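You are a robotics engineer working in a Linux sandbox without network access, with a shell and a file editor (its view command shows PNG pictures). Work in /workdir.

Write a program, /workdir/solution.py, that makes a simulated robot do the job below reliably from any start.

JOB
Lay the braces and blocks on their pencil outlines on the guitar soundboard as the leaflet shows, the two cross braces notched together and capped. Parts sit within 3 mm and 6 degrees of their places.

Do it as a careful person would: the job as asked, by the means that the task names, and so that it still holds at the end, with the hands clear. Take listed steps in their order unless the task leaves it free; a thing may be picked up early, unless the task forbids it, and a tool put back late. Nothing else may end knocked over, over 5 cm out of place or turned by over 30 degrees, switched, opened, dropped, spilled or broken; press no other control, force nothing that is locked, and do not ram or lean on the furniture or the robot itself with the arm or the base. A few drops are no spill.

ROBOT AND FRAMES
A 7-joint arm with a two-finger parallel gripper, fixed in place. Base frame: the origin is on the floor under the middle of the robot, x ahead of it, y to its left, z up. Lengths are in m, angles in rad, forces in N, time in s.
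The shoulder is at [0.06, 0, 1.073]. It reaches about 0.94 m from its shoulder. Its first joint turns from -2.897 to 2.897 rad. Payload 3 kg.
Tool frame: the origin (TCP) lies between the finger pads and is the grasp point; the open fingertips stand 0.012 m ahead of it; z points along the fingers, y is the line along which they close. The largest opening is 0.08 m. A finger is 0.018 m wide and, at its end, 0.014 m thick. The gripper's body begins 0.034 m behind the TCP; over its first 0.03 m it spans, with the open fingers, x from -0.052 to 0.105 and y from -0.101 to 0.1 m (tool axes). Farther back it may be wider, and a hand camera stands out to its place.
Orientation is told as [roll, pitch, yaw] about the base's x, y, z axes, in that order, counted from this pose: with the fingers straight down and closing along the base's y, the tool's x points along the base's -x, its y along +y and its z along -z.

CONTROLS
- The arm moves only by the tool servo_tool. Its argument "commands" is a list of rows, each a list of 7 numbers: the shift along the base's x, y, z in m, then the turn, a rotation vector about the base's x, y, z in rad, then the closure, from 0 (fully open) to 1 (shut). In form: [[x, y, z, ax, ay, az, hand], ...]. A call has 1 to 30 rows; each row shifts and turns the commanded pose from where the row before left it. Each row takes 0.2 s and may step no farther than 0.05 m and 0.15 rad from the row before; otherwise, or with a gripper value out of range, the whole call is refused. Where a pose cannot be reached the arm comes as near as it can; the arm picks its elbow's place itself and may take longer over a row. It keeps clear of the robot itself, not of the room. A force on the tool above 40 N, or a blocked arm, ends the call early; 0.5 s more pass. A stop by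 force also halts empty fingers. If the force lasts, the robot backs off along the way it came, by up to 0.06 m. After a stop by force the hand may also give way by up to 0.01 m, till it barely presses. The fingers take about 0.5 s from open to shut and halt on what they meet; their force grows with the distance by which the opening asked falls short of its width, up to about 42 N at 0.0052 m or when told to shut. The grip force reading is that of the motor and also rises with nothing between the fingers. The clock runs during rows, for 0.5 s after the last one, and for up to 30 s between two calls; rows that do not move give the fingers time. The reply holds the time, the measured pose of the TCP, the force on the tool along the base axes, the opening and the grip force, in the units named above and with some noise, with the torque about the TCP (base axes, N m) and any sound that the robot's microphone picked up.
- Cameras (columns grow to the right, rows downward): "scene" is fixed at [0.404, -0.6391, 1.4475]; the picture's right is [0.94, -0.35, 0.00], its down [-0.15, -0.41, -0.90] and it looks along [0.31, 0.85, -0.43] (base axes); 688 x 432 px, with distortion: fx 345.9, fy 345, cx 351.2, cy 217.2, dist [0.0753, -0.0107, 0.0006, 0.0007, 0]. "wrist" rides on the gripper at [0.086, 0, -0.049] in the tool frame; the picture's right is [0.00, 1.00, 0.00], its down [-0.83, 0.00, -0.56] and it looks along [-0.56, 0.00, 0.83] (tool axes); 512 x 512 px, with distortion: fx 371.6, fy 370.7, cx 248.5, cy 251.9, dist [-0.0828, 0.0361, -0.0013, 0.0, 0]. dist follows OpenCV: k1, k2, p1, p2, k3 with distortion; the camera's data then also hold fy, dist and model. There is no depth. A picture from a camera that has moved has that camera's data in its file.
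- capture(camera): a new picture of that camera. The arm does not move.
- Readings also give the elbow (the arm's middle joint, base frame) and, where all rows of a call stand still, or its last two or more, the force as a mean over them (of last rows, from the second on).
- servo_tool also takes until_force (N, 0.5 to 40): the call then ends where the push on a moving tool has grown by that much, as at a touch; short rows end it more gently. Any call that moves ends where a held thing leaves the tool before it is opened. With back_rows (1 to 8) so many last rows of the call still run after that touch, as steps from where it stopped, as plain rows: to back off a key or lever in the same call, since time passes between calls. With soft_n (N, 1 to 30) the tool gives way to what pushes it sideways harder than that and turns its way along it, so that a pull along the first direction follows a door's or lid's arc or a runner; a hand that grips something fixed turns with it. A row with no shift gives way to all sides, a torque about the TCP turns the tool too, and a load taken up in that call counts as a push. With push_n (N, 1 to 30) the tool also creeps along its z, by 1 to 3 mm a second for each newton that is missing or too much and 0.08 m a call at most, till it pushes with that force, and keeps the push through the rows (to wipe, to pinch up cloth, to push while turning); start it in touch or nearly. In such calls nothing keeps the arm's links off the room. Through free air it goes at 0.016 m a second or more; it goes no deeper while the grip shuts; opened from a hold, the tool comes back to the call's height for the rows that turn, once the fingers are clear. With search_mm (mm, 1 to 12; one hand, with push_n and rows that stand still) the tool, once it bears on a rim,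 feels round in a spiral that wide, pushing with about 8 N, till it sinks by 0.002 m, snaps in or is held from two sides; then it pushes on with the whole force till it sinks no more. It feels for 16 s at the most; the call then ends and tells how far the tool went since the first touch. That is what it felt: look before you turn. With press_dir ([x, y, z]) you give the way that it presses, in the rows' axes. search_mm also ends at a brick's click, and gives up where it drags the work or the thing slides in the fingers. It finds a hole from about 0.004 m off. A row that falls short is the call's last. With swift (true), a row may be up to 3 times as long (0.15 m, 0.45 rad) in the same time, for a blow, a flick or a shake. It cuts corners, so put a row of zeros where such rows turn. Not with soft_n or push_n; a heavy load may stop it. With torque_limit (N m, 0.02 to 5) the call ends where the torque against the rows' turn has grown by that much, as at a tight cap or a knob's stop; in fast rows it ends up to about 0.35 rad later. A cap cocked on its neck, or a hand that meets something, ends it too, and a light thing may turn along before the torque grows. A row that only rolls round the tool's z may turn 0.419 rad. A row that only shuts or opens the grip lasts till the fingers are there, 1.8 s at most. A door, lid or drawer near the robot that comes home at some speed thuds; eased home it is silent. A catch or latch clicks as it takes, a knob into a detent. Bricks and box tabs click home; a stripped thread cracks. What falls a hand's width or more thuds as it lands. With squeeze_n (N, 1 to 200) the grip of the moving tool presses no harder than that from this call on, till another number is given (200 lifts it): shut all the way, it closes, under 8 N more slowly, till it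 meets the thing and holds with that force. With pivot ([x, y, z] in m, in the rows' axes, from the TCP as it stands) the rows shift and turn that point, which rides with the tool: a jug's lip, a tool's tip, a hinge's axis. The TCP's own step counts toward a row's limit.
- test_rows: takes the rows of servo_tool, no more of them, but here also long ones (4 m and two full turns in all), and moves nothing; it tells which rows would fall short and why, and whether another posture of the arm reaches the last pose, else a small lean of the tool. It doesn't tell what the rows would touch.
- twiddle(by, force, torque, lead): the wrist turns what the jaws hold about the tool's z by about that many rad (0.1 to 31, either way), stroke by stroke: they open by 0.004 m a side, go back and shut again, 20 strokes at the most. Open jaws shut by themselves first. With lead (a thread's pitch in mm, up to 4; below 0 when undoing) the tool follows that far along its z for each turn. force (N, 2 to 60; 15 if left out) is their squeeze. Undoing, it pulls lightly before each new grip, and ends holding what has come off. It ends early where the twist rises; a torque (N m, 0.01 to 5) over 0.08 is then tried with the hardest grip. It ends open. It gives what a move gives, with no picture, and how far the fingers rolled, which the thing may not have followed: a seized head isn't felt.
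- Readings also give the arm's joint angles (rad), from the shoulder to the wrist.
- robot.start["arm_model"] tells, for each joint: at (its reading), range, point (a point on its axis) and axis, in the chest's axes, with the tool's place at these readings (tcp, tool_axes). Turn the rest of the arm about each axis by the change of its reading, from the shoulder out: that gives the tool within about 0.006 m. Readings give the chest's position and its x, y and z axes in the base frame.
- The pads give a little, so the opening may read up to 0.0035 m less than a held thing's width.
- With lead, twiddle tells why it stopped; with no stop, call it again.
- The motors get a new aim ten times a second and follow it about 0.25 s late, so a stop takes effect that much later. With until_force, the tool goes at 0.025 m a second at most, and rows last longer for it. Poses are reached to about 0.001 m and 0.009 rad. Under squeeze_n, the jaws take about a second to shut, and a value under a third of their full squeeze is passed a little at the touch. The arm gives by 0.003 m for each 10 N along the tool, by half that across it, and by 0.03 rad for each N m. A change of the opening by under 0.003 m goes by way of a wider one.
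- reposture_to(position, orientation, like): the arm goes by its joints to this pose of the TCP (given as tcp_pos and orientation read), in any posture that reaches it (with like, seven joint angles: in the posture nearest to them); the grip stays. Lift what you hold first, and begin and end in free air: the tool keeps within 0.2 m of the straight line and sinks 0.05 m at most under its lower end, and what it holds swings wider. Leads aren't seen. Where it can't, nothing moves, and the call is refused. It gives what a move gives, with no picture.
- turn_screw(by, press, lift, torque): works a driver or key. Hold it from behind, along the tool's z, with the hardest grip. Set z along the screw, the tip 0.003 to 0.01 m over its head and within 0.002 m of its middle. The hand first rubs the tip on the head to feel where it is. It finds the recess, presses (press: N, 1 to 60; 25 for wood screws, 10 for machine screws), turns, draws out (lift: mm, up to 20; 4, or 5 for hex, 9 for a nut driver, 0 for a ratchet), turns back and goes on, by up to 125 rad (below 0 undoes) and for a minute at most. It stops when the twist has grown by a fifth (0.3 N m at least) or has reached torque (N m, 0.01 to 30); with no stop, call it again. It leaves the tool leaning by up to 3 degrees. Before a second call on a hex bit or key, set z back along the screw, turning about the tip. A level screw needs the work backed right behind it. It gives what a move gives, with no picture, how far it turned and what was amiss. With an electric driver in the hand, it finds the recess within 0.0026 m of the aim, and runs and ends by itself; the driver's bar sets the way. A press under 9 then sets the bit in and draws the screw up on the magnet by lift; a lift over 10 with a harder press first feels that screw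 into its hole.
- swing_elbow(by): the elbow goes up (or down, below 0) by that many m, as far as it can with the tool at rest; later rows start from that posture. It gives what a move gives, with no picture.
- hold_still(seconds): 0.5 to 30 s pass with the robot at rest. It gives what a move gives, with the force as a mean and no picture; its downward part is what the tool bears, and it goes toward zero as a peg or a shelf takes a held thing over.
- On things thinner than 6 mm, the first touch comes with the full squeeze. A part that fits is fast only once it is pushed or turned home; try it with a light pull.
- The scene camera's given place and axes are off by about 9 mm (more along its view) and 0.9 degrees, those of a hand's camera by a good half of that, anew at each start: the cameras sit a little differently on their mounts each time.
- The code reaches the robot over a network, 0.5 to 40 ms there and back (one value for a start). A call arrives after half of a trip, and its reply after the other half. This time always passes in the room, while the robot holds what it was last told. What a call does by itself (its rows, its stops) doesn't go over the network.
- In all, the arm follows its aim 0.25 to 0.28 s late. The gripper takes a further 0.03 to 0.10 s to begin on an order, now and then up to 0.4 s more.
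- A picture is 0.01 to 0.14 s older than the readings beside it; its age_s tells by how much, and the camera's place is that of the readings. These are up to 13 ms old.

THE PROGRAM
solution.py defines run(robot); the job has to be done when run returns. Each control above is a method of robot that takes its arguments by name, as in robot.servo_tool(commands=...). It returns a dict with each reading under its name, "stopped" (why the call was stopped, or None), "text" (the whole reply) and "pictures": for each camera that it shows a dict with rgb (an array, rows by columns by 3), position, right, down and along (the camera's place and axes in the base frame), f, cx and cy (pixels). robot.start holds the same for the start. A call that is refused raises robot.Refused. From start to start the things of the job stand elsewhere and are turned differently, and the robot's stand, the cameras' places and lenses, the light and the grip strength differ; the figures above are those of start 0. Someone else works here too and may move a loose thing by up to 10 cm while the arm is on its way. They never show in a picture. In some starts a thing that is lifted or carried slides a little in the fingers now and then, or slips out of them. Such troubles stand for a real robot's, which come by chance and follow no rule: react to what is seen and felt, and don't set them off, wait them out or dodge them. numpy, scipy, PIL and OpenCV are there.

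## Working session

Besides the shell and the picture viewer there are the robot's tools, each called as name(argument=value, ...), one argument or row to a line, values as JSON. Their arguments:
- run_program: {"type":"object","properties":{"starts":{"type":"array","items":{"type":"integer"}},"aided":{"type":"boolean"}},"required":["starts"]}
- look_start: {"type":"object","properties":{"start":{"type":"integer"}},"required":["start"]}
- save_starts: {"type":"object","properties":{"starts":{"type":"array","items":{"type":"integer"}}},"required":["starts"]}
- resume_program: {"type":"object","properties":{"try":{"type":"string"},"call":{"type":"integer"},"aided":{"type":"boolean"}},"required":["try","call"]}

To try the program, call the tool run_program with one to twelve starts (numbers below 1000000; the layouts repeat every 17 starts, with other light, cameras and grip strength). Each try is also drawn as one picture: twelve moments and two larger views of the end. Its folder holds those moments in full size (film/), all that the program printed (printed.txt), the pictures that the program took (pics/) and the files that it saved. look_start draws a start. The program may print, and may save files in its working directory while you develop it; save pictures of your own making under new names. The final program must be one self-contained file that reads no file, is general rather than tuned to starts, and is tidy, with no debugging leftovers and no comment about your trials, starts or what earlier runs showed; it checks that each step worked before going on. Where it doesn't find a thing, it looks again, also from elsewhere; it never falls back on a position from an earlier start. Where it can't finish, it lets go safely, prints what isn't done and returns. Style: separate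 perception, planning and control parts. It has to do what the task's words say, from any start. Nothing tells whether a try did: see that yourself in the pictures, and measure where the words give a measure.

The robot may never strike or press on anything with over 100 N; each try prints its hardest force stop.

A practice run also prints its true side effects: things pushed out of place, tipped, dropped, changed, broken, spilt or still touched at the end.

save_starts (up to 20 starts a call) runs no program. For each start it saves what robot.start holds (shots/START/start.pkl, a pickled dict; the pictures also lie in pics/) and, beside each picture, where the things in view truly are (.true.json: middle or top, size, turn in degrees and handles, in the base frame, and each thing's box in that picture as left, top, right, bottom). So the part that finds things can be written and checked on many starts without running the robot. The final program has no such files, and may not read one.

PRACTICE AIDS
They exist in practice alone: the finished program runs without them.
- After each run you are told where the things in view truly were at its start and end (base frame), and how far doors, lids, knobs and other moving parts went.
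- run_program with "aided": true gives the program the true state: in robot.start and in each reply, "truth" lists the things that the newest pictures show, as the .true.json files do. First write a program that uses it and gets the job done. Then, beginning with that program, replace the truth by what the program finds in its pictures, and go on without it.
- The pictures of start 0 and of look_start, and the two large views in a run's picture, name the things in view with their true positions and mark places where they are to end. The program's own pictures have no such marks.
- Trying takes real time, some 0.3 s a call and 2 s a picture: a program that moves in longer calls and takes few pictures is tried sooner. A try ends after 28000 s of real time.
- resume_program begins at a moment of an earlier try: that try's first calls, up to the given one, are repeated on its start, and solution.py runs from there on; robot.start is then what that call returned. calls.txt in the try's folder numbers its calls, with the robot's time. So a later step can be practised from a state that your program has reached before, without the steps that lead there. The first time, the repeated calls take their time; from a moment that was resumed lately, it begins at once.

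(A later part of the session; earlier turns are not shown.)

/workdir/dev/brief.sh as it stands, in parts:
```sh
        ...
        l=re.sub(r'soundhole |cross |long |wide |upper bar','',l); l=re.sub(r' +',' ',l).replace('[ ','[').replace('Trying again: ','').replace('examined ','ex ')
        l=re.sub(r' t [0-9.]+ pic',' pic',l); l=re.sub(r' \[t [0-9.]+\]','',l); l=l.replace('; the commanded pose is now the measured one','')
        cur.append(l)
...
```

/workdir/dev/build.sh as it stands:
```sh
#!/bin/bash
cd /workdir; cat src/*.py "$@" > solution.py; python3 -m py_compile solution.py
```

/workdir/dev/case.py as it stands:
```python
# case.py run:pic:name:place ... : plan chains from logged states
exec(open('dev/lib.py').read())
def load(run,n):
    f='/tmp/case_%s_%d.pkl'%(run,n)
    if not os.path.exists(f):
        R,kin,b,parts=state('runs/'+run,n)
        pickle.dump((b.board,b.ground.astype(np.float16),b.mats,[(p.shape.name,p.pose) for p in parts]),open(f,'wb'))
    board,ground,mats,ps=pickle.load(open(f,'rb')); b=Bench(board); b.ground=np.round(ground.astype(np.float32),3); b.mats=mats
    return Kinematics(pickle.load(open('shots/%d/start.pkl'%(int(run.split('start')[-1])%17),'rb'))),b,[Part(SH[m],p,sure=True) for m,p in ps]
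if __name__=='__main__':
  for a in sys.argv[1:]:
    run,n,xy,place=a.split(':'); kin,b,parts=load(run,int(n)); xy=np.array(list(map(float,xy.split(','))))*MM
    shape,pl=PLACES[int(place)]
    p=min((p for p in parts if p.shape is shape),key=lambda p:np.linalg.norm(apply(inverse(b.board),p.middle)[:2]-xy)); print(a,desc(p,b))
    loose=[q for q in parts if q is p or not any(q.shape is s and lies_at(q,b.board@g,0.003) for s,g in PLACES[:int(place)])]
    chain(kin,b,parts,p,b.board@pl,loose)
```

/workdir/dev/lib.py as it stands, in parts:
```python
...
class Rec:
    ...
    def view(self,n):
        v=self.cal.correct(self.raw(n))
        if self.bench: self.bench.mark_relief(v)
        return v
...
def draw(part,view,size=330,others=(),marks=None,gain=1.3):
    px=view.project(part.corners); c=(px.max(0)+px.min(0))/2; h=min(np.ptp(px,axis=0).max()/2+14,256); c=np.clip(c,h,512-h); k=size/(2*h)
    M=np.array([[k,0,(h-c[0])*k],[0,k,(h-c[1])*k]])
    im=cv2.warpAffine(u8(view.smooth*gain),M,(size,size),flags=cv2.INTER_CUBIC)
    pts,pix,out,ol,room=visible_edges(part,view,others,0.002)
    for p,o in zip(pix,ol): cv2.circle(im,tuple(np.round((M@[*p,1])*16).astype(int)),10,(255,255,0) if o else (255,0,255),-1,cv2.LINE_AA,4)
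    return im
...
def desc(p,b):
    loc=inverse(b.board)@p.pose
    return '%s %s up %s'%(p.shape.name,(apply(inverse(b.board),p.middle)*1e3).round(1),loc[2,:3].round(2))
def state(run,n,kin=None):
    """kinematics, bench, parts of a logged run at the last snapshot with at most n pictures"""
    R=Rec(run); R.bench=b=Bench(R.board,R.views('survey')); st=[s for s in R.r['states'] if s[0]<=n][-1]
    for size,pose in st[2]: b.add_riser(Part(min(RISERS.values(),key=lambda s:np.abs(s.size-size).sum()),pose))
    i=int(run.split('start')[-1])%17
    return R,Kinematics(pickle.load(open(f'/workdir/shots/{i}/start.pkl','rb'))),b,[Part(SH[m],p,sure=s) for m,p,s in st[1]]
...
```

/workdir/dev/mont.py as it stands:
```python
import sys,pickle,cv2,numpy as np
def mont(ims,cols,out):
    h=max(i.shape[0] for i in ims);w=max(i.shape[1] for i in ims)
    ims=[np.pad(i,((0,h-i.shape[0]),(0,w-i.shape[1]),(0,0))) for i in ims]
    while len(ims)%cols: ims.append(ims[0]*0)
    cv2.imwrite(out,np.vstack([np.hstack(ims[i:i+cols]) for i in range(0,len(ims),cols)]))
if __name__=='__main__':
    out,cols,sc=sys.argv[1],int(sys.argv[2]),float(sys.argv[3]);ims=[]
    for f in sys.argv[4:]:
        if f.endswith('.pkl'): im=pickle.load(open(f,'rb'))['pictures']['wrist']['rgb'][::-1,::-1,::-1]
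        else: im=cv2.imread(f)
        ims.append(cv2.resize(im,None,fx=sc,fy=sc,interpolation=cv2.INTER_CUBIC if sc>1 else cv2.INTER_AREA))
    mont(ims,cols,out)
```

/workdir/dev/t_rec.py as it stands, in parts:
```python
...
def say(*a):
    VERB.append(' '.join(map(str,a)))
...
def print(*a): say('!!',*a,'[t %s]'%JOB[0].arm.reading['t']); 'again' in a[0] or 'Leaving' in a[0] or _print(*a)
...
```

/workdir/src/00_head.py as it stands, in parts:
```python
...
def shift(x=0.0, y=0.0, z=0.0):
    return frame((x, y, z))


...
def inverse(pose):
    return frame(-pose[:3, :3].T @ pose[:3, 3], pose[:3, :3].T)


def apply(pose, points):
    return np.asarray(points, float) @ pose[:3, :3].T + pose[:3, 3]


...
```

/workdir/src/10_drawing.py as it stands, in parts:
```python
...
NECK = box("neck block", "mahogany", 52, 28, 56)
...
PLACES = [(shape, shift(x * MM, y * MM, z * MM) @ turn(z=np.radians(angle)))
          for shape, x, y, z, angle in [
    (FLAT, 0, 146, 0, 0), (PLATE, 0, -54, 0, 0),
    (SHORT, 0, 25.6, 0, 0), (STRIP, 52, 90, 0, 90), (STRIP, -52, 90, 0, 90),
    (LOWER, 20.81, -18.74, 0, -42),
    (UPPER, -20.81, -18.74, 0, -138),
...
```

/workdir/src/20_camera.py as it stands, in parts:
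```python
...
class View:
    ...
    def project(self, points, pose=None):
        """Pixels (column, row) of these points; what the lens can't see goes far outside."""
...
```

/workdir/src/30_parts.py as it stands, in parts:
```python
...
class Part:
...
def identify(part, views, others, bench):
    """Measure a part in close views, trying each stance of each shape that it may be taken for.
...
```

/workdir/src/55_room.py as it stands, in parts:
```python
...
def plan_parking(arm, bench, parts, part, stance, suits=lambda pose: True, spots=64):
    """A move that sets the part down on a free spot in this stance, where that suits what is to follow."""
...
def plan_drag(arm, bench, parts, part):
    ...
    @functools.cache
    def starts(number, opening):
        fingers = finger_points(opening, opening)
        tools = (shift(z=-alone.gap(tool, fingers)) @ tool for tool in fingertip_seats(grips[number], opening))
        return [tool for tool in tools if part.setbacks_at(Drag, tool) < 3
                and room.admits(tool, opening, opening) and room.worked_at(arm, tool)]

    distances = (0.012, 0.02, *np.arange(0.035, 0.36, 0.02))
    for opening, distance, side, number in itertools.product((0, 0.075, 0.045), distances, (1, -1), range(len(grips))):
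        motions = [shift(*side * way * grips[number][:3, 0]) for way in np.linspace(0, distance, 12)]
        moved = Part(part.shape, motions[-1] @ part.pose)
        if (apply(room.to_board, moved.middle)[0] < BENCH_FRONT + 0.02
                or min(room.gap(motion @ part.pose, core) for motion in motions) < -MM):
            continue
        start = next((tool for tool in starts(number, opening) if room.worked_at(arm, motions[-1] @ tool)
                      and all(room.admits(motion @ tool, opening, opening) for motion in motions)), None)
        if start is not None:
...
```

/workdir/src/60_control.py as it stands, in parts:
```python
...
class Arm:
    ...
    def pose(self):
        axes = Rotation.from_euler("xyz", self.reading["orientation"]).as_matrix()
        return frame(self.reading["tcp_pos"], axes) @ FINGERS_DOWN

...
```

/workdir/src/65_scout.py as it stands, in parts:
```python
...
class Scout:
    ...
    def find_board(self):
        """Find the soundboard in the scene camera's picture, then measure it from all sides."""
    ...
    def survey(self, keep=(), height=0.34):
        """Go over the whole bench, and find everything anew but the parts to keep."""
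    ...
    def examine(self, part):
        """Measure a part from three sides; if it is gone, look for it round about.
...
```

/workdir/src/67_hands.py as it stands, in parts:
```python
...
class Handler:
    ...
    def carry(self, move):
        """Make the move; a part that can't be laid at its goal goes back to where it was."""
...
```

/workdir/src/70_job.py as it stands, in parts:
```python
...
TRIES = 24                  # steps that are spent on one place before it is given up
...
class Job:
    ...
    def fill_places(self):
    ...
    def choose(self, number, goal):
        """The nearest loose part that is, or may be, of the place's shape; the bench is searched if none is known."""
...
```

```bash
cd /workdir && sed -i 's/itertools.product((0, 0.075, 0.045), distances/itertools.product((0, 0.075, 0.06, 0.045), distances/' src/55_room.py && timeout 200 python3 dev/case.py 018_start49:218:-26,219:7; cat dev/t_only.py; cat > dev/t_tip.py <<'E'

def _work(self):
    s=self.scout; s.find_board(); s.survey()
    for rep in range(2):
      for n in TIP:
        shape,place=PLACES[n]; goal=s.board@place
        try:
            self.laid.pop(n,None); part=self.choose(n,goal); s.examine(part)
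            if part.shape is not shape: continue
            if not part.stance:
                say('TIPPING',shape.name)
                move=plan_parking(self.arm.kinematics,s.bench,s.parts,part,1,spots=24)
                if move is None:
                    move=plan_parking(self.arm.kinematics,s.bench,s.parts,part,0,spots=24); self.handler.carry(move); s.examine(part)
                    move=plan_parking(self.arm.kinematics,s.bench,s.parts,part,1,spots=24)
                if move is None: say('no tip'); continue
                self.handler.carry(move)
        except (Trouble,Dropped) as t: say('tip failed',t)
        self.tries=[TRIES]*len(PLACES); self.tries[n]=TRIES-12
        self.fill_places(); say('RESULT',shape.name,n in self.laid,self.tries[n]-TRIES+12)
Job.work=_work
TIP=(2,11)
E
dev/build.sh dev/t_rec.py dev/t_tip.py
```

```text
018_start49:218:-26,219:7 lap cap [-26.8 220.2 -21.5] up [ 0. -0.  1.]
    None 3.2s

ONLY=[9,10]
def _only(s,r,*a):
    for n in range(len(PLACES)):
        s.tries[n]=TRIES-6 if n in ONLY else 99
_wrap(Job,'__init__',None,_only)
```

run_program(
  starts=[36,37,38,43,46,41],
  aided=true,
)

```text
start 36: the program ran to its end; ended at 722 s after 442 calls; force stops 0; side effects: none; picture: runs/019_start36/film.png
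truly, at the start (base frame, m): rosewood bridge plate middle [0.333, 0.623, 0.762], turned -45.0 degrees; wide flat brace middle [0.29, 0.645, 0.762], turned 45.0 degrees; soundhole strip middle [0.196, 0.553, 0.763], turned 45.0 degrees; soundhole strip middle [0.146, 0.504, 0.763], turned 45.0 degrees; short soundhole block middle [0.216, 0.658, 0.756], turned -74.0 degrees; lower cross brace middle [0.174, 0.663, 0.759], turned 45.0 degrees; upper cross brace middle [0.2, 0.749, 0.747], turned -137.0 degrees; rosewood lap cap middle [0.237, 0.528, 0.762], turned 45.0 degrees; thick upper bar middle [0.798, 0.11, 0.76], turned 45.0 degrees; long tone bar middle [0.769, 0.139, 0.758], turned 45.0 degrees; long tone bar middle [0.739, 0.169, 0.758], turned 45.0 degrees; neck block middle [0.699, 0.0, 0.78], turned -166.0 degrees; tail block middle [0.647, 0.062, 0.78], turned -87.0 degrees; finger brace middle [0.747, 0.253, 0.757], turned 45.0 degrees; finger brace middle [0.69, 0.197, 0.757], turned 45.0 degrees; finger brace middle [0.634, 0.14, 0.757], turned 45.0 degrees
truly, at the end (base frame, m): rosewood bridge plate middle [0.333, 0.623, 0.762], turned -45.0 degrees; wide flat brace middle [0.29, 0.645, 0.762], turned 45.0 degrees; soundhole strip middle [0.197, 0.552, 0.763], turned 45.0 degrees; short soundhole block middle [0.439, 0.387, 0.768], turned 45.0 degrees; lower cross brace middle [0.175, 0.663, 0.76], turned 45.0 degrees; upper cross brace middle [0.2, 0.749, 0.747], turned -137.0 degrees; rosewood lap cap middle [0.237, 0.528, 0.762], turned 45.0 degrees; thick upper bar middle [0.798, 0.11, 0.76], turned 45.0 degrees; long tone bar middle [0.769, 0.139, 0.758], turned 45.0 degrees; long tone bar middle [0.739, 0.169, 0.758], turned 45.0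 degrees; neck block middle [0.699, 0.0, 0.78], turned -166.0 degrees; tail block middle [0.647, 0.062, 0.78], turned -87.0 degrees; finger brace middle [0.751, 0.25, 0.757], turned 45.0 degrees; finger brace middle [0.247, 0.676, 0.757], turned 45.0 degrees; finger brace middle [0.634, 0.14, 0.757], turned 45.0 degrees; finger brace middle [0.577, 0.083, 0.757], turned 45.0 degrees
Not laid: wide flat brace, bridge plate, soundhole strip, soundhole strip, lower cross brace, upper cross brace, lap cap, thick upper bar, long tone bar, long tone bar, finger brace, finger brace, finger brace, finger brace, neck block, tail block
tries [24, 24, 16, 24, 24, 24, 24, 24, 24, 24, 24, 24, 24, 24, 24, 24, 24] pics 80 MB 278 cpu 178

start 37: the program ran to its end; ended at 1002 s after 635 calls; force stops 0; side effects: none; picture: runs/019_start37/film.png
truly, at the start (base frame, m): rosewood bridge plate middle [0.258, 0.622, 0.762], turned -45.0 degrees; wide flat brace middle [0.215, 0.643, 0.762], turned 45.0 degrees; soundhole strip middle [0.122, 0.55, 0.763], turned 45.0 degrees; soundhole strip middle [0.072, 0.501, 0.763], turned 45.0 degrees; short soundhole block middle [0.088, 0.448, 0.756], turned 3.0 degrees; lower cross brace middle [0.101, 0.686, 0.759], turned 44.0 degrees; upper cross brace middle [0.024, 0.689, 0.747], turned 49.0 degrees; rosewood lap cap middle [0.163, 0.526, 0.762], turned 45.0 degrees; thick upper bar middle [0.802, 0.168, 0.76], turned -128.0 degrees; long tone bar middle [0.631, 0.03, 0.758], turned -46.0 degrees; long tone bar middle [0.668, 0.169, 0.758], turned 45.0 degrees; neck block middle [0.685, 0.08, 0.78], turned 9.0 degrees; tail block middle [0.54, 0.016, 0.78], turned 11.0 degrees; finger brace middle [0.676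, 0.253, 0.757], turned 45.0 degrees; finger brace middle [0.619, 0.197, 0.757], turned 45.0 degrees; finger brace middle [0.563, 0.14, 0.757], turned 45.0 degrees
truly, at the end (base frame, m): rosewood bridge plate middle [0.258, 0.622, 0.762], turned -45.0 degrees; wide flat brace middle [0.215, 0.643, 0.762], turned 45.0 degrees; soundhole strip middle [0.122, 0.55, 0.763], turned 45.0 degrees; soundhole strip middle [0.072, 0.501, 0.763], turned 45.0 degrees; short soundhole block middle [0.368, 0.387, 0.768], turned 45.0 degrees; lower cross brace middle [0.101, 0.686, 0.76], turned 44.0 degrees; upper cross brace middle [0.024, 0.689, 0.747], turned 49.0 degrees; rosewood lap cap middle [0.163, 0.526, 0.762], turned 45.0 degrees; thick upper bar middle [0.802, 0.168, 0.76], turned -128.0 degrees; long tone bar middle [0.631, 0.03, 0.758], turned -46.0 degrees; long tone bar middle [0.668, 0.169, 0.758], turned 45.0 degrees; neck block middle [0.685, 0.08, 0.78], turned 9.0 degrees; tail block middle [0.54, 0.016, 0.78], turned 11.0 degrees; finger brace middle [0.086, 0.588, 0.757], turned -135.0 degrees; finger brace middle [0.627, 0.218, 0.757], turned 45.0 degrees; finger brace middle [0.563, 0.14, 0.757], turned 45.0 degrees
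Not laid: wide flat brace, bridge plate, soundhole strip, soundhole strip, lower cross brace, upper cross brace, lap cap, thick upper bar, long tone bar, long tone bar, finger brace, finger brace, finger brace, finger brace, neck block, tail block
tries [24, 24, 16, 24, 24, 24, 24, 24, 24, 24, 24, 24, 24, 24, 24, 24, 24] pics 92 MB 293 cpu 239

start 38: the program ran to its end; ended at 795 s after 492 calls; force stops 0; side effects: none; picture: runs/019_start38/film.png
truly, at the start (base frame, m): rosewood bridge plate middle [0.632, 0.362, 0.762], turned -88.0 degrees; wide flat brace middle [0.615, 0.407, 0.762], turned 2.0 degrees; soundhole strip middle [0.484, 0.402, 0.763], turned 2.0 degrees; soundhole strip middle [0.414, 0.399, 0.763], turned 2.0 degrees; short soundhole block middle [0.387, 0.539, 0.744], turned -178.0 degrees; lower cross brace middle [0.508, 0.476, 0.76], turned -5.0 degrees; upper cross brace middle [0.518, 0.575, 0.747], turned -177.0 degrees; rosewood lap cap middle [0.497, 0.356, 0.762], turned 2.0 degrees; thick upper bar middle [0.592, -0.337, 0.76], turned 0.0 degrees; long tone bar middle [0.592, -0.295, 0.758], turned 0.0 degrees; long tone bar middle [0.592, -0.253, 0.758], turned 0.0 degrees; neck block middle [0.396, -0.303, 0.78], turned 61.0 degrees; tail block middle [0.74, -0.229, 0.768], turned -90.0 degrees; finger brace middle [0.657, -0.199, 0.757], turned 0.0 degrees; finger brace middle [0.577, -0.199, 0.757], turned 0.0 degrees; finger brace middle [0.497, -0.199, 0.757], turned 0.0 degrees
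truly, at the end (base frame, m): 
Not laid: wide flat brace, bridge plate, soundhole strip, soundhole strip, lower cross brace, upper cross brace, lap cap, thick upper bar, long tone bar, long tone bar, finger brace, finger brace, finger brace, finger brace, neck block, tail block
tries [24, 24, 16, 24, 24, 24, 24, 24, 24, 24, 24, 24, 24, 24, 24, 24, 24] pics 83 MB 297 cpu 203

start 43: the program ran to its end; ended at 655 s after 433 calls; force stops 0; side effects: none; picture: runs/019_start43/film.png
truly, at the start (base frame, m): rosewood bridge plate middle [0.292, 0.648, 0.762], turned -45.0 degrees; wide flat brace middle [0.249, 0.67, 0.762], turned 45.0 degrees; soundhole strip middle [0.155, 0.578, 0.763], turned 45.0 degrees; soundhole strip middle [0.105, 0.528, 0.763], turned 45.0 degrees; short soundhole block middle [0.081, 0.674, 0.756], turned -138.0 degrees; lower cross brace middle [0.108, 0.775, 0.748], turned -135.0 degrees; upper cross brace middle [0.164, 0.657, 0.759], turned 45.0 degrees; rosewood lap cap middle [0.196, 0.553, 0.762], turned 45.0 degrees; thick upper bar middle [0.614, 0.154, 0.76], turned 44.0 degrees; long tone bar middle [0.733, 0.175, 0.758], turned 45.0 degrees; long tone bar middle [0.562, 0.013, 0.746], turned 132.0 degrees; neck block middle [0.71, -0.013, 0.768], turned -154.0 degrees; tail block middle [0.65, 0.071, 0.78], turned 29.0 degrees; finger brace middle [0.711, 0.288, 0.757], turned 45.0 degrees; finger brace middle [0.655, 0.232, 0.757], turned 45.0 degrees; finger brace middle [0.598, 0.175, 0.757], turned 45.0 degrees
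truly, at the end (base frame, m): rosewood bridge plate middle [0.292, 0.648, 0.762], turned -45.0 degrees; wide flat brace middle [0.249, 0.67, 0.762], turned 45.0 degrees; soundhole strip middle [0.155, 0.578, 0.763], turned 45.0 degrees; soundhole strip middle [0.105, 0.528, 0.763], turned 45.0 degrees; short soundhole block middle [0.403, 0.423, 0.768], turned -135.0 degrees; lower cross brace middle [0.108, 0.775, 0.748], turned -135.0 degrees; upper cross brace middle [0.164, 0.657, 0.759], turned 45.0 degrees; rosewood lap cap middle [0.196, 0.553, 0.762], turned 45.0 degrees; thick upper bar middle [0.614, 0.154, 0.76], turned 44.0 degrees; long tone bar middle [0.733, 0.175, 0.758], turned 45.0 degrees; long tone bar middle [0.562, 0.013, 0.746], turned 132.0 degrees; neck block middle [0.71, -0.013, 0.768], turned -154.0 degrees; tail block middle [0.65, 0.071, 0.78], turned 29.0 degrees; finger brace middle [0.726, 0.274, 0.757], turned 135.0 degrees; finger brace middle [0.195, 0.754, 0.757], turned -135.0 degrees; finger brace middle [0.598, 0.175, 0.757], turned 45.0 degrees
Not laid: wide flat brace, bridge plate, soundhole strip, soundhole strip, lower cross brace, upper cross brace, lap cap, thick upper bar, long tone bar, long tone bar, finger brace, finger brace, finger brace, finger brace, neck block, tail block
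tries [24, 24, 15, 24, 24, 24, 24, 24, 24, 24, 24, 24, 24, 24, 24, 24, 24] pics 77 MB 258 cpu 125

start 46: the program ran to its end; ended at 786 s after 530 calls; force stops 0; side effects: none; picture: runs/019_start46/film.png
truly, at the start (base frame, m): rosewood bridge plate middle [0.612, 0.317, 0.762], turned -92.0 degrees; wide flat brace middle [0.599, 0.364, 0.762], turned -2.0 degrees; soundhole strip middle [0.467, 0.369, 0.763], turned -2.0 degrees; soundhole strip middle [0.397, 0.372, 0.763], turned -2.0 degrees; short soundhole block middle [0.599, 0.484, 0.756], turned 148.0 degrees; lower cross brace middle [0.497, 0.538, 0.748], turned 6.0 degrees; upper cross brace middle [0.591, 0.394, 0.759], turned 0.0 degrees; rosewood lap cap middle [0.477, 0.323, 0.762], turned -2.0 degrees; thick upper bar middle [0.612, -0.387, 0.76], turned -4.0 degrees; long tone bar middle [0.592, -0.345, 0.758], turned 0.0 degrees; long tone bar middle [0.526, -0.29, 0.758], turned -180.0 degrees; neck block middle [0.528, -0.452, 0.768], turned -97.0 degrees; tail block middle [0.354, -0.121, 0.768], turned -178.0 degrees; finger brace middle [0.657, -0.249, 0.757], turned 0.0 degrees; finger brace middle [0.577, -0.249, 0.757], turned 0.0 degrees; finger brace middle [0.497, -0.249, 0.757], turned 0.0 degrees
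truly, at the end (base frame, m): rosewood bridge plate middle [0.612, 0.317, 0.762], turned -92.0 degrees; wide flat brace middle [0.599, 0.364, 0.762], turned -2.0 degrees; soundhole strip middle [0.467, 0.369, 0.763], turned -2.0 degrees; soundhole strip middle [0.397, 0.372, 0.763], turned -2.0 degrees; short soundhole block middle [0.535, 0.064, 0.768], turned 0.0 degrees; lower cross brace middle [0.497, 0.538, 0.748], turned 6.0 degrees; upper cross brace middle [0.591, 0.394, 0.759], turned 0.0 degrees; rosewood lap cap middle [0.477, 0.323, 0.762], turned -2.0 degrees; thick upper bar middle [0.612, -0.387, 0.76], turned -4.0 degrees; long tone bar middle [0.592, -0.345, 0.758], turned 0.0 degrees; long tone bar middle [0.526, -0.29, 0.758], turned -180.0 degrees; neck block middle [0.528, -0.452, 0.768], turned -97.0 degrees; tail block middle [0.354, -0.121, 0.768], turned -178.0 degrees; finger brace middle [0.665, -0.279, 0.757], turned -6.0 degrees; finger brace middle [0.417, -0.375, 0.757], turned -45.0 degrees; finger brace middle [0.497, -0.249, 0.757], turned 0.0 degrees
Not laid: wide flat brace, bridge plate, soundhole strip, soundhole strip, lower cross brace, upper cross brace, lap cap, thick upper bar, long tone bar, long tone bar, finger brace, finger brace, finger brace, finger brace, neck block, tail block
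tries [24, 24, 15, 24, 24, 24, 24, 24, 24, 24, 24, 24, 24, 24, 24, 24, 24] pics 85 MB 258 cpu 122

start 41: the program ran to its end; ended at 710 s after 462 calls; force stops 0; side effects: none; picture: runs/019_start41/film.png
truly, at the start (base frame, m): rosewood bridge plate middle [0.329, 0.622, 0.762], turned -45.0 degrees; wide flat brace middle [0.286, 0.643, 0.762], turned 45.0 degrees; soundhole strip middle [0.192, 0.55, 0.763], turned 45.0 degrees; soundhole strip middle [0.143, 0.501, 0.763], turned 45.0 degrees; short soundhole block middle [0.344, 0.22, 0.744], turned 74.0 degrees; lower cross brace middle [0.11, 0.723, 0.748], turned 26.0 degrees; upper cross brace middle [0.186, 0.648, 0.759], turned 39.0 degrees; rosewood lap cap middle [0.233, 0.526, 0.762], turned 45.0 degrees; thick upper bar middle [0.798, 0.11, 0.76], turned 45.0 degrees; long tone bar middle [0.769, 0.139, 0.758], turned 45.0 degrees; long tone bar middle [0.569, -0.013, 0.743], turned -39.0 degrees; neck block middle [0.814, 0.006, 0.768], turned 20.0 degrees; tail block middle [0.765, -0.041, 0.768], turned -113.0 degrees; finger brace middle [0.747, 0.253, 0.757], turned 45.0 degrees; finger brace middle [0.69, 0.197, 0.757], turned 45.0 degrees; finger brace middle [0.634, 0.14, 0.757], turned 45.0 degrees
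truly, at the end (base frame, m): 
Not laid: wide flat brace, bridge plate, soundhole strip, soundhole strip, lower cross brace, upper cross brace, lap cap, thick upper bar, long tone bar, long tone bar, finger brace, finger brace, finger brace, finger brace, neck block, tail block
tries [24, 24, 16, 24, 24, 24, 24, 24, 24, 24, 24, 24, 24, 24, 24, 24, 24] pics 81 MB 256 cpu 139
```

```bash
cd /workdir && for s in 36 37 38 43 46 41; do echo == $s; grep -v -E "feel|held|PLACE" runs/019_start$s/log.txt | sed -E 's/soundhole |examined |Trying again: //g; s/ +/ /g; s/ t [0-9.]+ pic/ pic/; s/fit [0-9.]+ err \[[^]]*\]//' | cut -c1-130; done | head -150
```

```text
== 36
survey 17 parts
 short block [ 33.1 374.4 -7.5] yaw 61.4 tilt 0.0  0 pic 28
TIPPING short block
 take short block [ 0. -0. 13.3] lean 0/0 open 0.019 cost 0.1 to [-114. 262. -12.]
tip failed the fingers didn't shut on the short block
 poor fit 0.00 pic 32
search_near ['short block [-33.5 366.2 -7.4] yaw 60.8 tilt 0.7']
!! the short block isn't where it was seen. [t 205.4]
 short block [-33.4 366.1 -7.5] yaw 60.5 tilt 0.0  0 pic 40
 take short block [ 0. 0. 13.3] lean 0/0 open 0.019 cost 0.1 to [ 0. 26. 0.]
 short block [-0.8 25.7 4.5] yaw 0.5 tilt 0.0  0 pic 44
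RESULT short block True 3
 finger brace [ 121.9 -286.9 -7. ] yaw 179.8 tilt 0.0  0 pic 47
TIPPING finger brace
 take finger brace [-0. 0. 13.5] lean 0/0 open 0.018 cost 0.0 to [ 122. -292. -12.]
 finger brace [ 122.3 -292.1 -7. ] yaw 179.8 tilt 0.0  0 pic 51
no tip
 short block [-0.8 25.7 4.5] yaw 0.0 tilt 0.0  0 pic 54
TIPPING short block
 take short block [-0. 3.4 16.4] lean 40/14 open 0.036 cost 7.4 to [-114. 268. -9.]
 short block [-113.7 263.1 -8.3] yaw 0.3 tilt 87.6  90 pic 58
 neck block [ -91.2 -432. 16. ] yaw 59.4 tilt 0.0  0 pic 61
 take short block [ 0. 10.7 4.5] lean 2/0 open 0.021 cost 0.7 to [ -89. -428. 48.]
 short block [ -91.9 -430.9 47.4] yaw -29.9 tilt 91.5  90 pic 65
 take short block [ 0. 13.3 8.5] lean 53/11 open 0.036 cost 9.1 to [-114. 262. -10.]
 short block [-113.3 260.9 -7.4] yaw 179.5 tilt 1.0  0 pic 69
 take short block [-0. 0. 13.3] lean 1/0 open 0.019 cost 0.2 to [ 0. 26. 0.]
 short block [-0.8 25.4 4.5] yaw -179.7 tilt 0.0  0 pic 73
RESULT short block True 4
 finger brace [ 41.9 -286.8 -7. ] yaw 179.9 tilt 0.0  0 pic 76
TIPPING finger brace
 take finger brace [-10. 0. 13.5] lean 0/0 open 0.018 cost 0.8 to [ 67. 365. -12.]
 finger brace [ 67.2 365.2 -7. ] yaw 179.6 tilt 0.0  0 pic 80
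no tip
!! Not laid: wide flat brace, bridge plate, strip, strip, lower cross brace, upper cross brace, lap cap, thick upper bar, long ton
== 37
survey 17 parts
 short block [-156.4 266.9 -7.5] yaw 138.8 tilt 0.0  0 pic 28
TIPPING short block
 take short block [ 0. -1.3 16.8] lean 30/24 open 0.036 cost 9.0 to [-119. 373. -3.]
 short block [-120.4 368.6 -7.2] yaw -180.0 tilt 2.5  90 pic 32
 take short block [-0. 0. 14.5] lean 2/0 open 0.019 cost 0.6 to [-0. 26. 0.]
 short block [ 0.4 26.1 3.5] yaw -179.4 tilt 90.0  90 pic 36
 take short block [-0. 13. 5.8] lean 24/39 open 0.036 cost 9.2 to [-119. 257. 4.]
 short block [-118.5 263.1 -7.5] yaw 179.0 tilt 71.2  0 pic 40
 take short block [ 0. 11.6 8.8] lean 33/11 open 0.036 cost 6.8 to [-119. 262. -10.]
 short block [-118.6 260.9 -8.4] yaw 179.6 tilt 91.0  90 pic 44
 neck block [ 7. -415.9 16. ] yaw 53.9 tilt 0.0  0 pic 47
 take short block [-0. 10.7 4.5] lean 1/0 open 0.021 cost 0.6 to [ 4. -419. 47.]
 short block [ 6.9 -415.3 47.4] yaw 144.6 tilt 87.5  90 pic 51
 take short block [ 0. 13.3 8.5] lean 49/11 open 0.036 cost 8.8 to [-119. 262. -10.]
 short block [-119.4 261.2 -7.4] yaw -179.5 tilt 1.1  180 pic 55
 take short block [-0. 0. 13.3] lean 1/0 open 0.019 cost 0.2 to [-0. 26. 0.]
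 short block [-0.6 25.6 4.5] yaw 179.9 tilt 0.0  180 pic 59
RESULT short block True 7
 finger brace [ 122.7 -286.4 -7. ] yaw 179.9 tilt 0.0  0 pic 62
TIPPING finger brace
 take finger brace [ 0. -0. 13.5] lean 0/0 open 0.018 cost 0.4 to [-59. 367. -12.]
 finger brace [-59.2 367.1 -7. ] yaw -0.5 tilt 0.0  0 pic 66
no tip
 short block [-0.4 25.5 4.5] yaw 179.8 tilt 0.0  180 pic 69
TIPPING short block
 take short block [ 0. -3.4 16.4] lean 40/14 open 0.036 cost 7.4 to [-119. 268. -9.]
 short block [-119.8 262. -7.3] yaw 179.7 tilt 2.4  90 pic 73
 take short block [-0. 0. 14.5] lean 2/0 open 0.019 cost 0.6 to [-0. 26. 0.]
 short block [ 1.3 25.5 3.5] yaw -179.6 tilt 90.0  90 pic 77
 take short block [-0. 13. 5.8] lean 24/39 open 0.036 cost 9.2 to [-119. 257. 4.]
 short block [-119.7 261. -2. ] yaw 175.0 tilt 11.0  180 pic 81
 take short block [-0. 0. 13.3] lean 11/0 open 0.019 cost 0.6 to [-0. 26. 0.]
 short block [-1.4 25. 4.5] yaw -180.0 tilt 0.0  180 pic 85
RESULT short block True 4
 finger brace [ 42.5 -286.6 -7. ] yaw 180.0 tilt 0.0  0 pic 88
TIPPING finger brace
 take finger brace [-4.1 0. 16. ] lean 20/20 open 0.018 cost 2.3 to [ 63. -277. -12.]
 finger brace [ 63.3 -277.2 -7. ] yaw 179.6 tilt 0.0  0 pic 92
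no tip
!! Not laid: wide flat brace, bridge plate, strip, strip, lower cross brace, upper cross brace, lap cap, thick upper bar, long ton
== 38
survey 17 parts
 short block [-148.2 450.1 -19.5] yaw -177.8 tilt 0.0  180 pic 28
TIPPING short block
 take short block [ 0. -3.4 16.4] lean 40/14 open 0.036 cost 7.3 to [-108. 265. -9.]
 short block [-107. 257.7 -8.2] yaw -178.0 tilt 92.5  90 pic 32
 neck block [-138.3 -391.1 16. ] yaw 150.6 tilt 0.0  0 pic 35
 take short block [-0. 10.7 4.5] lean 2/0 open 0.021 cost 0.8 to [-135. -393. 47.]
 short block [-138.1 -391.6 47.1] yaw -118.9 tilt 89.6  90 pic 39
 take short block [-0. 13.3 0.5] lean 52/11 open 0.036 cost 8.9 to [-108. 263. -2.]
 short block [-107.7 256.9 -7.3] yaw 2.7 tilt 1.2  180 pic 43
 take short block [ 0. 0. 13.3] lean 1/0 open 0.019 cost 0.3 to [ 0. 26. 0.]
 short block [-0.4 25.6 4.5] yaw -0.4 tilt 0.0 fit 0.70 err None None pic 47
RESULT short block True 4
 finger brace [ 122.5 -286.6 -7. ] yaw 179.9 tilt 0.0 fit 0.74 err None None pic 50
TIPPING finger brace
 take finger brace [-0. 0. 13.5] lean 0/0 open 0.018 cost 0.1 to [ 123. -277. -12.]
 finger brace [ 122.5 -277.6 -7. ] yaw 179.7 tilt 0.0 fit 0.76 err None None pic 54
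no tip
 short block [-0.3 25.5 4.5] yaw -0.4 tilt 0.0 fit 0.70 err None None pic 57
TIPPING short block
 take short block [-0. 3.4 16.4] lean 40/14 open 0.036 cost 7.4 to [-108. 265. -9.]
 short block [-108. 256.6 -8.3] yaw 2.4 tilt 87.6  90 pic 61
 neck block [-138.3 -391. 16. ] yaw 150.6 tilt 0.0  0 pic 64
 take short block [ 0. 10.7 4.5] lean 2/0 open 0.021 cost 0.8 to [-142. -389. 48.]
 short block [-139.2 -391.7 47. ] yaw 60.9 tilt 89.3  90 pic 68
 take short block [ 0. 13.3 8.5] lean 51/11 open 0.036 cost 8.8 to [-108. 259. -10.]
 short block [-108.1 256.9 -7.4] yaw -177.6 tilt 0.9  180 pic 72
 take short block [-0. 0. 13.3] lean 1/0 open 0.019 cost 0.2 to [ 0. 26. 0.]
 short block [ 0.1 26. 4.5] yaw -179.7 tilt 0.0 fit 0.63 err None None pic 76
RESULT short block True 4
 finger brace [ 122.6 -277.7 -7. ] yaw 179.7 tilt 0.0 fit 0.75 err None None pic 79
TIPPING finger brace
 take finger brace [-0. 0. 13.5] lean 0/0 open 0.018 cost 0.1 to [ 123. -277. -12.]
 finger brace [ 123.2 -277.3 -7. ] yaw -179.7 tilt 0.0 fit 0.64 err None None pic 83
no tip
!! Not laid: wide flat brace, bridge plate, strip, strip, lower cross brace, upper cross brace, lap cap, thick upper bar, long ton
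== 43
survey 17 parts
 short block [-52.4 431.7 -7.5] yaw 176.6 tilt 0.0  0 pic 28
TIPPING short block
 take short block [ 0. -3.4 16.4] lean 40/14 open 0.036 cost 7.3 to [-126. 264. -9.]
 short block [-126.8 258.1 -8.2] yaw -179.8 tilt 92.4  90 pic 32
 take short block [ 0. 13.8 4.4] lean 37/28 open 0.036 cost 9.6 to [-96. 407. -4.]
 poor fit 0.25 pic 36
search_near ['short block [-96.5 407.1 -7.1] yaw 89.6 tilt 0.1']
!! the short block isn't where it was seen. [t 261.6]
 short block [-96.4 407.2 -7.5] yaw 89.8 tilt 0.0  180 pic 44
 take short block [ 0. 0. 13.3] lean 0/0 open 0.019 cost 0.1 to [ 0. 26. 0.]
 short block [-0.4 25.8 4.5] yaw 0.2 tilt 0.0 fit 0.68 err None None pic 48
RESULT short block True 4
 finger brace [ 123. -286.5 -7. ] yaw 179.8 tilt 0.0 fit 0.67 err None None pic 51
TIPPING finger brace
 take finger brace [-0. 0. 13.5] lean 0/0 open 0.018 cost 0.2 to [ 123. -307. -12.]
 finger brace [ 123.1 -307.3 -7. ] yaw -90.2 tilt 0.0 fit 0.78 err None None pic 55
no tip
 short block [-0.5 25.7 4.5] yaw 0.0 tilt 0.0 fit 0.67 err None None pic 58
TIPPING short block
 take short block [-0. 3.4 16.4] lean 40/14 open 0.036 cost 7.4 to [-126. 264. -9.]
 short block [-126.3 257.5 -8.2] yaw -0.2 tilt 87.6  90 pic 62
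 take short block [-0. 13.8 4.6] lean 37/28 open 0.036 cost 9.6 to [-92. 407. 4.]
 short block [-95.6 406.1 -7.4] yaw -87.2 tilt 0.9  0 pic 66
 take short block [-0. 0. 13.3] lean 1/0 open 0.019 cost 0.1 to [ 0. 26. 0.]
 short block [-0.8 26.1 4.5] yaw -179.7 tilt 0.0  0 pic 70
RESULT short block True 3
 finger brace [ 42.9 -286.7 -7. ] yaw 179.7 tilt 0.0  0 pic 73
TIPPING finger brace
 take finger brace [-12.1 0. 19.8] lean 10/10 open 0.018 cost 3.2 to [ 84. 407. -12.]
 finger brace [ 84.6 407.5 -7. ] yaw -0.1 tilt 0.0  0 pic 77
no tip
!! Not laid: wide flat brace, bridge plate, strip, strip, lower cross brace, upper cross brace, lap cap, thick upper bar, long ton
== 46
```

```bash
cd /workdir && cat > dev/opts.py <<'E'
# opts.py run:pic ... : the options of identify for the close views that end at this picture
exec(open('dev/lib.py').read())
_c=crispness
def crispness(part,views,others):
    r=_c(part,views,others); print('     ',desc(part,R.bench),'crisp %.2f'%r); OPT.append((r,part)); return r
ims=[]
for a in sys.argv[1:]:
    run,n=a.split(':'); n=int(n); R,kin,b,parts=state('runs/'+run,n-1); idx=[i for i in range(n) if R.tags[i]==R.tags[n-1]][-3:]
    vs=[R.view(i) for i in idx]; c=apply(vs[0].pose,(0,0,0.17))
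    aim=lambda p:np.linalg.norm(vs[0].project(p.middle)-vs[0].centre); p=min(parts,key=aim); OPT=[]
    t=min((t for t in R.log[idx[0]]['truth'] or [] if 'centre' in t),key=lambda t:np.linalg.norm(t['centre']-p.middle),default=None)
    print(a,desc(p,b),t and ((apply(inverse(b.board),t['centre'])*1e3).round(1),t['tilt']))
    f=identify(p,vs,[q for q in parts if q is not p]+b.risers,b); print('   =>',desc(f,b))
    ims.append(np.hstack([draw(f,v,220) for v in vs]+[cv2.resize(draw(Part(f.shape,f.pose),v,220,others=[Part(NECK,v.pose@shift(0,0,0.0))])[...],(220,220)) for v in vs]))
cv2.imwrite('v/o.png',np.vstack(ims))
E
timeout 300 python3 dev/opts.py 019_start37:32 019_start37:73 019_start36:58 019_start37:40
```

```text
019_start37:32 short soundhole block [-119.7  369.5   -0.5] up [-0.  -0.8  0.6] (array([-120.1,  368.3,   -9. ]), 90)
      short soundhole block [-120.2  367.2   -5.8] up [0.07 0.67 0.74] crisp 0.41
      short soundhole block [-120.4  368.5   -7.2] up [0.01 0.04 1.  ] crisp 0.38
      short soundhole block [-119.8  367.5   -6.3] up [ 0.1   0.85 -0.52] crisp 0.38
      short soundhole block [-120.3  372.9    3.2] up [-0.84  0.51  0.18] crisp 0.26
   => short soundhole block [-120.4  368.5   -7.2] up [0.01 0.04 1.  ]
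019_start37:73 short soundhole block [-119.7  264.6   -6.5] up [-0.  -0.8  0.6] (array([-119.9,  262.2,   -9. ]), 90)
      short soundhole block [-119.7  260.8   -6.4] up [0.01 0.61 0.79] crisp 0.42
      short soundhole block [-119.8  262.    -7.3] up [0.01 0.04 1.  ] crisp 0.39
      short soundhole block [-119.5  261.4   -7. ] up [ 0.09  0.87 -0.48] crisp 0.36
      short soundhole block [-119.6  265.3    0.3] up [-0.81  0.54  0.22] crisp 0.25
   => short soundhole block [-119.8  262.    -7.3] up [0.01 0.04 1.  ]
019_start36:58 short soundhole block [-113.6  264.8   -6.5] up [-0.   0.8  0.6] (array([-114. ,  262.9,   -9. ]), 90)
      short soundhole block [-113.6  262.4   -7.5] up [ 0.01 -0.44  0.9 ] crisp 0.48
      short soundhole block [-113.8  262.7   -7.3] up [ 0.01 -0.04  1.  ] crisp 0.36
      short soundhole block [-113.8  263.2   -7.9] up [-0.    0.88  0.47] crisp 0.45
      short soundhole block [-113.7  263.1   -8.3] up [0.   1.   0.04] crisp 0.49
      short soundhole block [-118.2  259.9  -11. ] up [-0.84 -0.53 -0.05] crisp 0.22
   => short soundhole block [-113.7  263.1   -8.3] up [0.   1.   0.04]
019_start37:40 short soundhole block [-118.8  259.8   -0.4] up [-0.    0.45 -0.89] (array([-119.1,  262.9,   -8. ]), 0)
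      short soundhole block [-118.6  262.4   -5.1] up [ 0.33 -0.17  0.93] crisp 0.30
      short soundhole block [-118.5  263.1   -7.5] up [0.01 0.95 0.32] crisp 0.53
      short soundhole block [-119.7  262.3   -6.8] up [-0.87 -0.08  0.49] crisp 0.21
   => short soundhole block [-118.5  263.1   -7.5] up [0.01 0.95 0.32]
```

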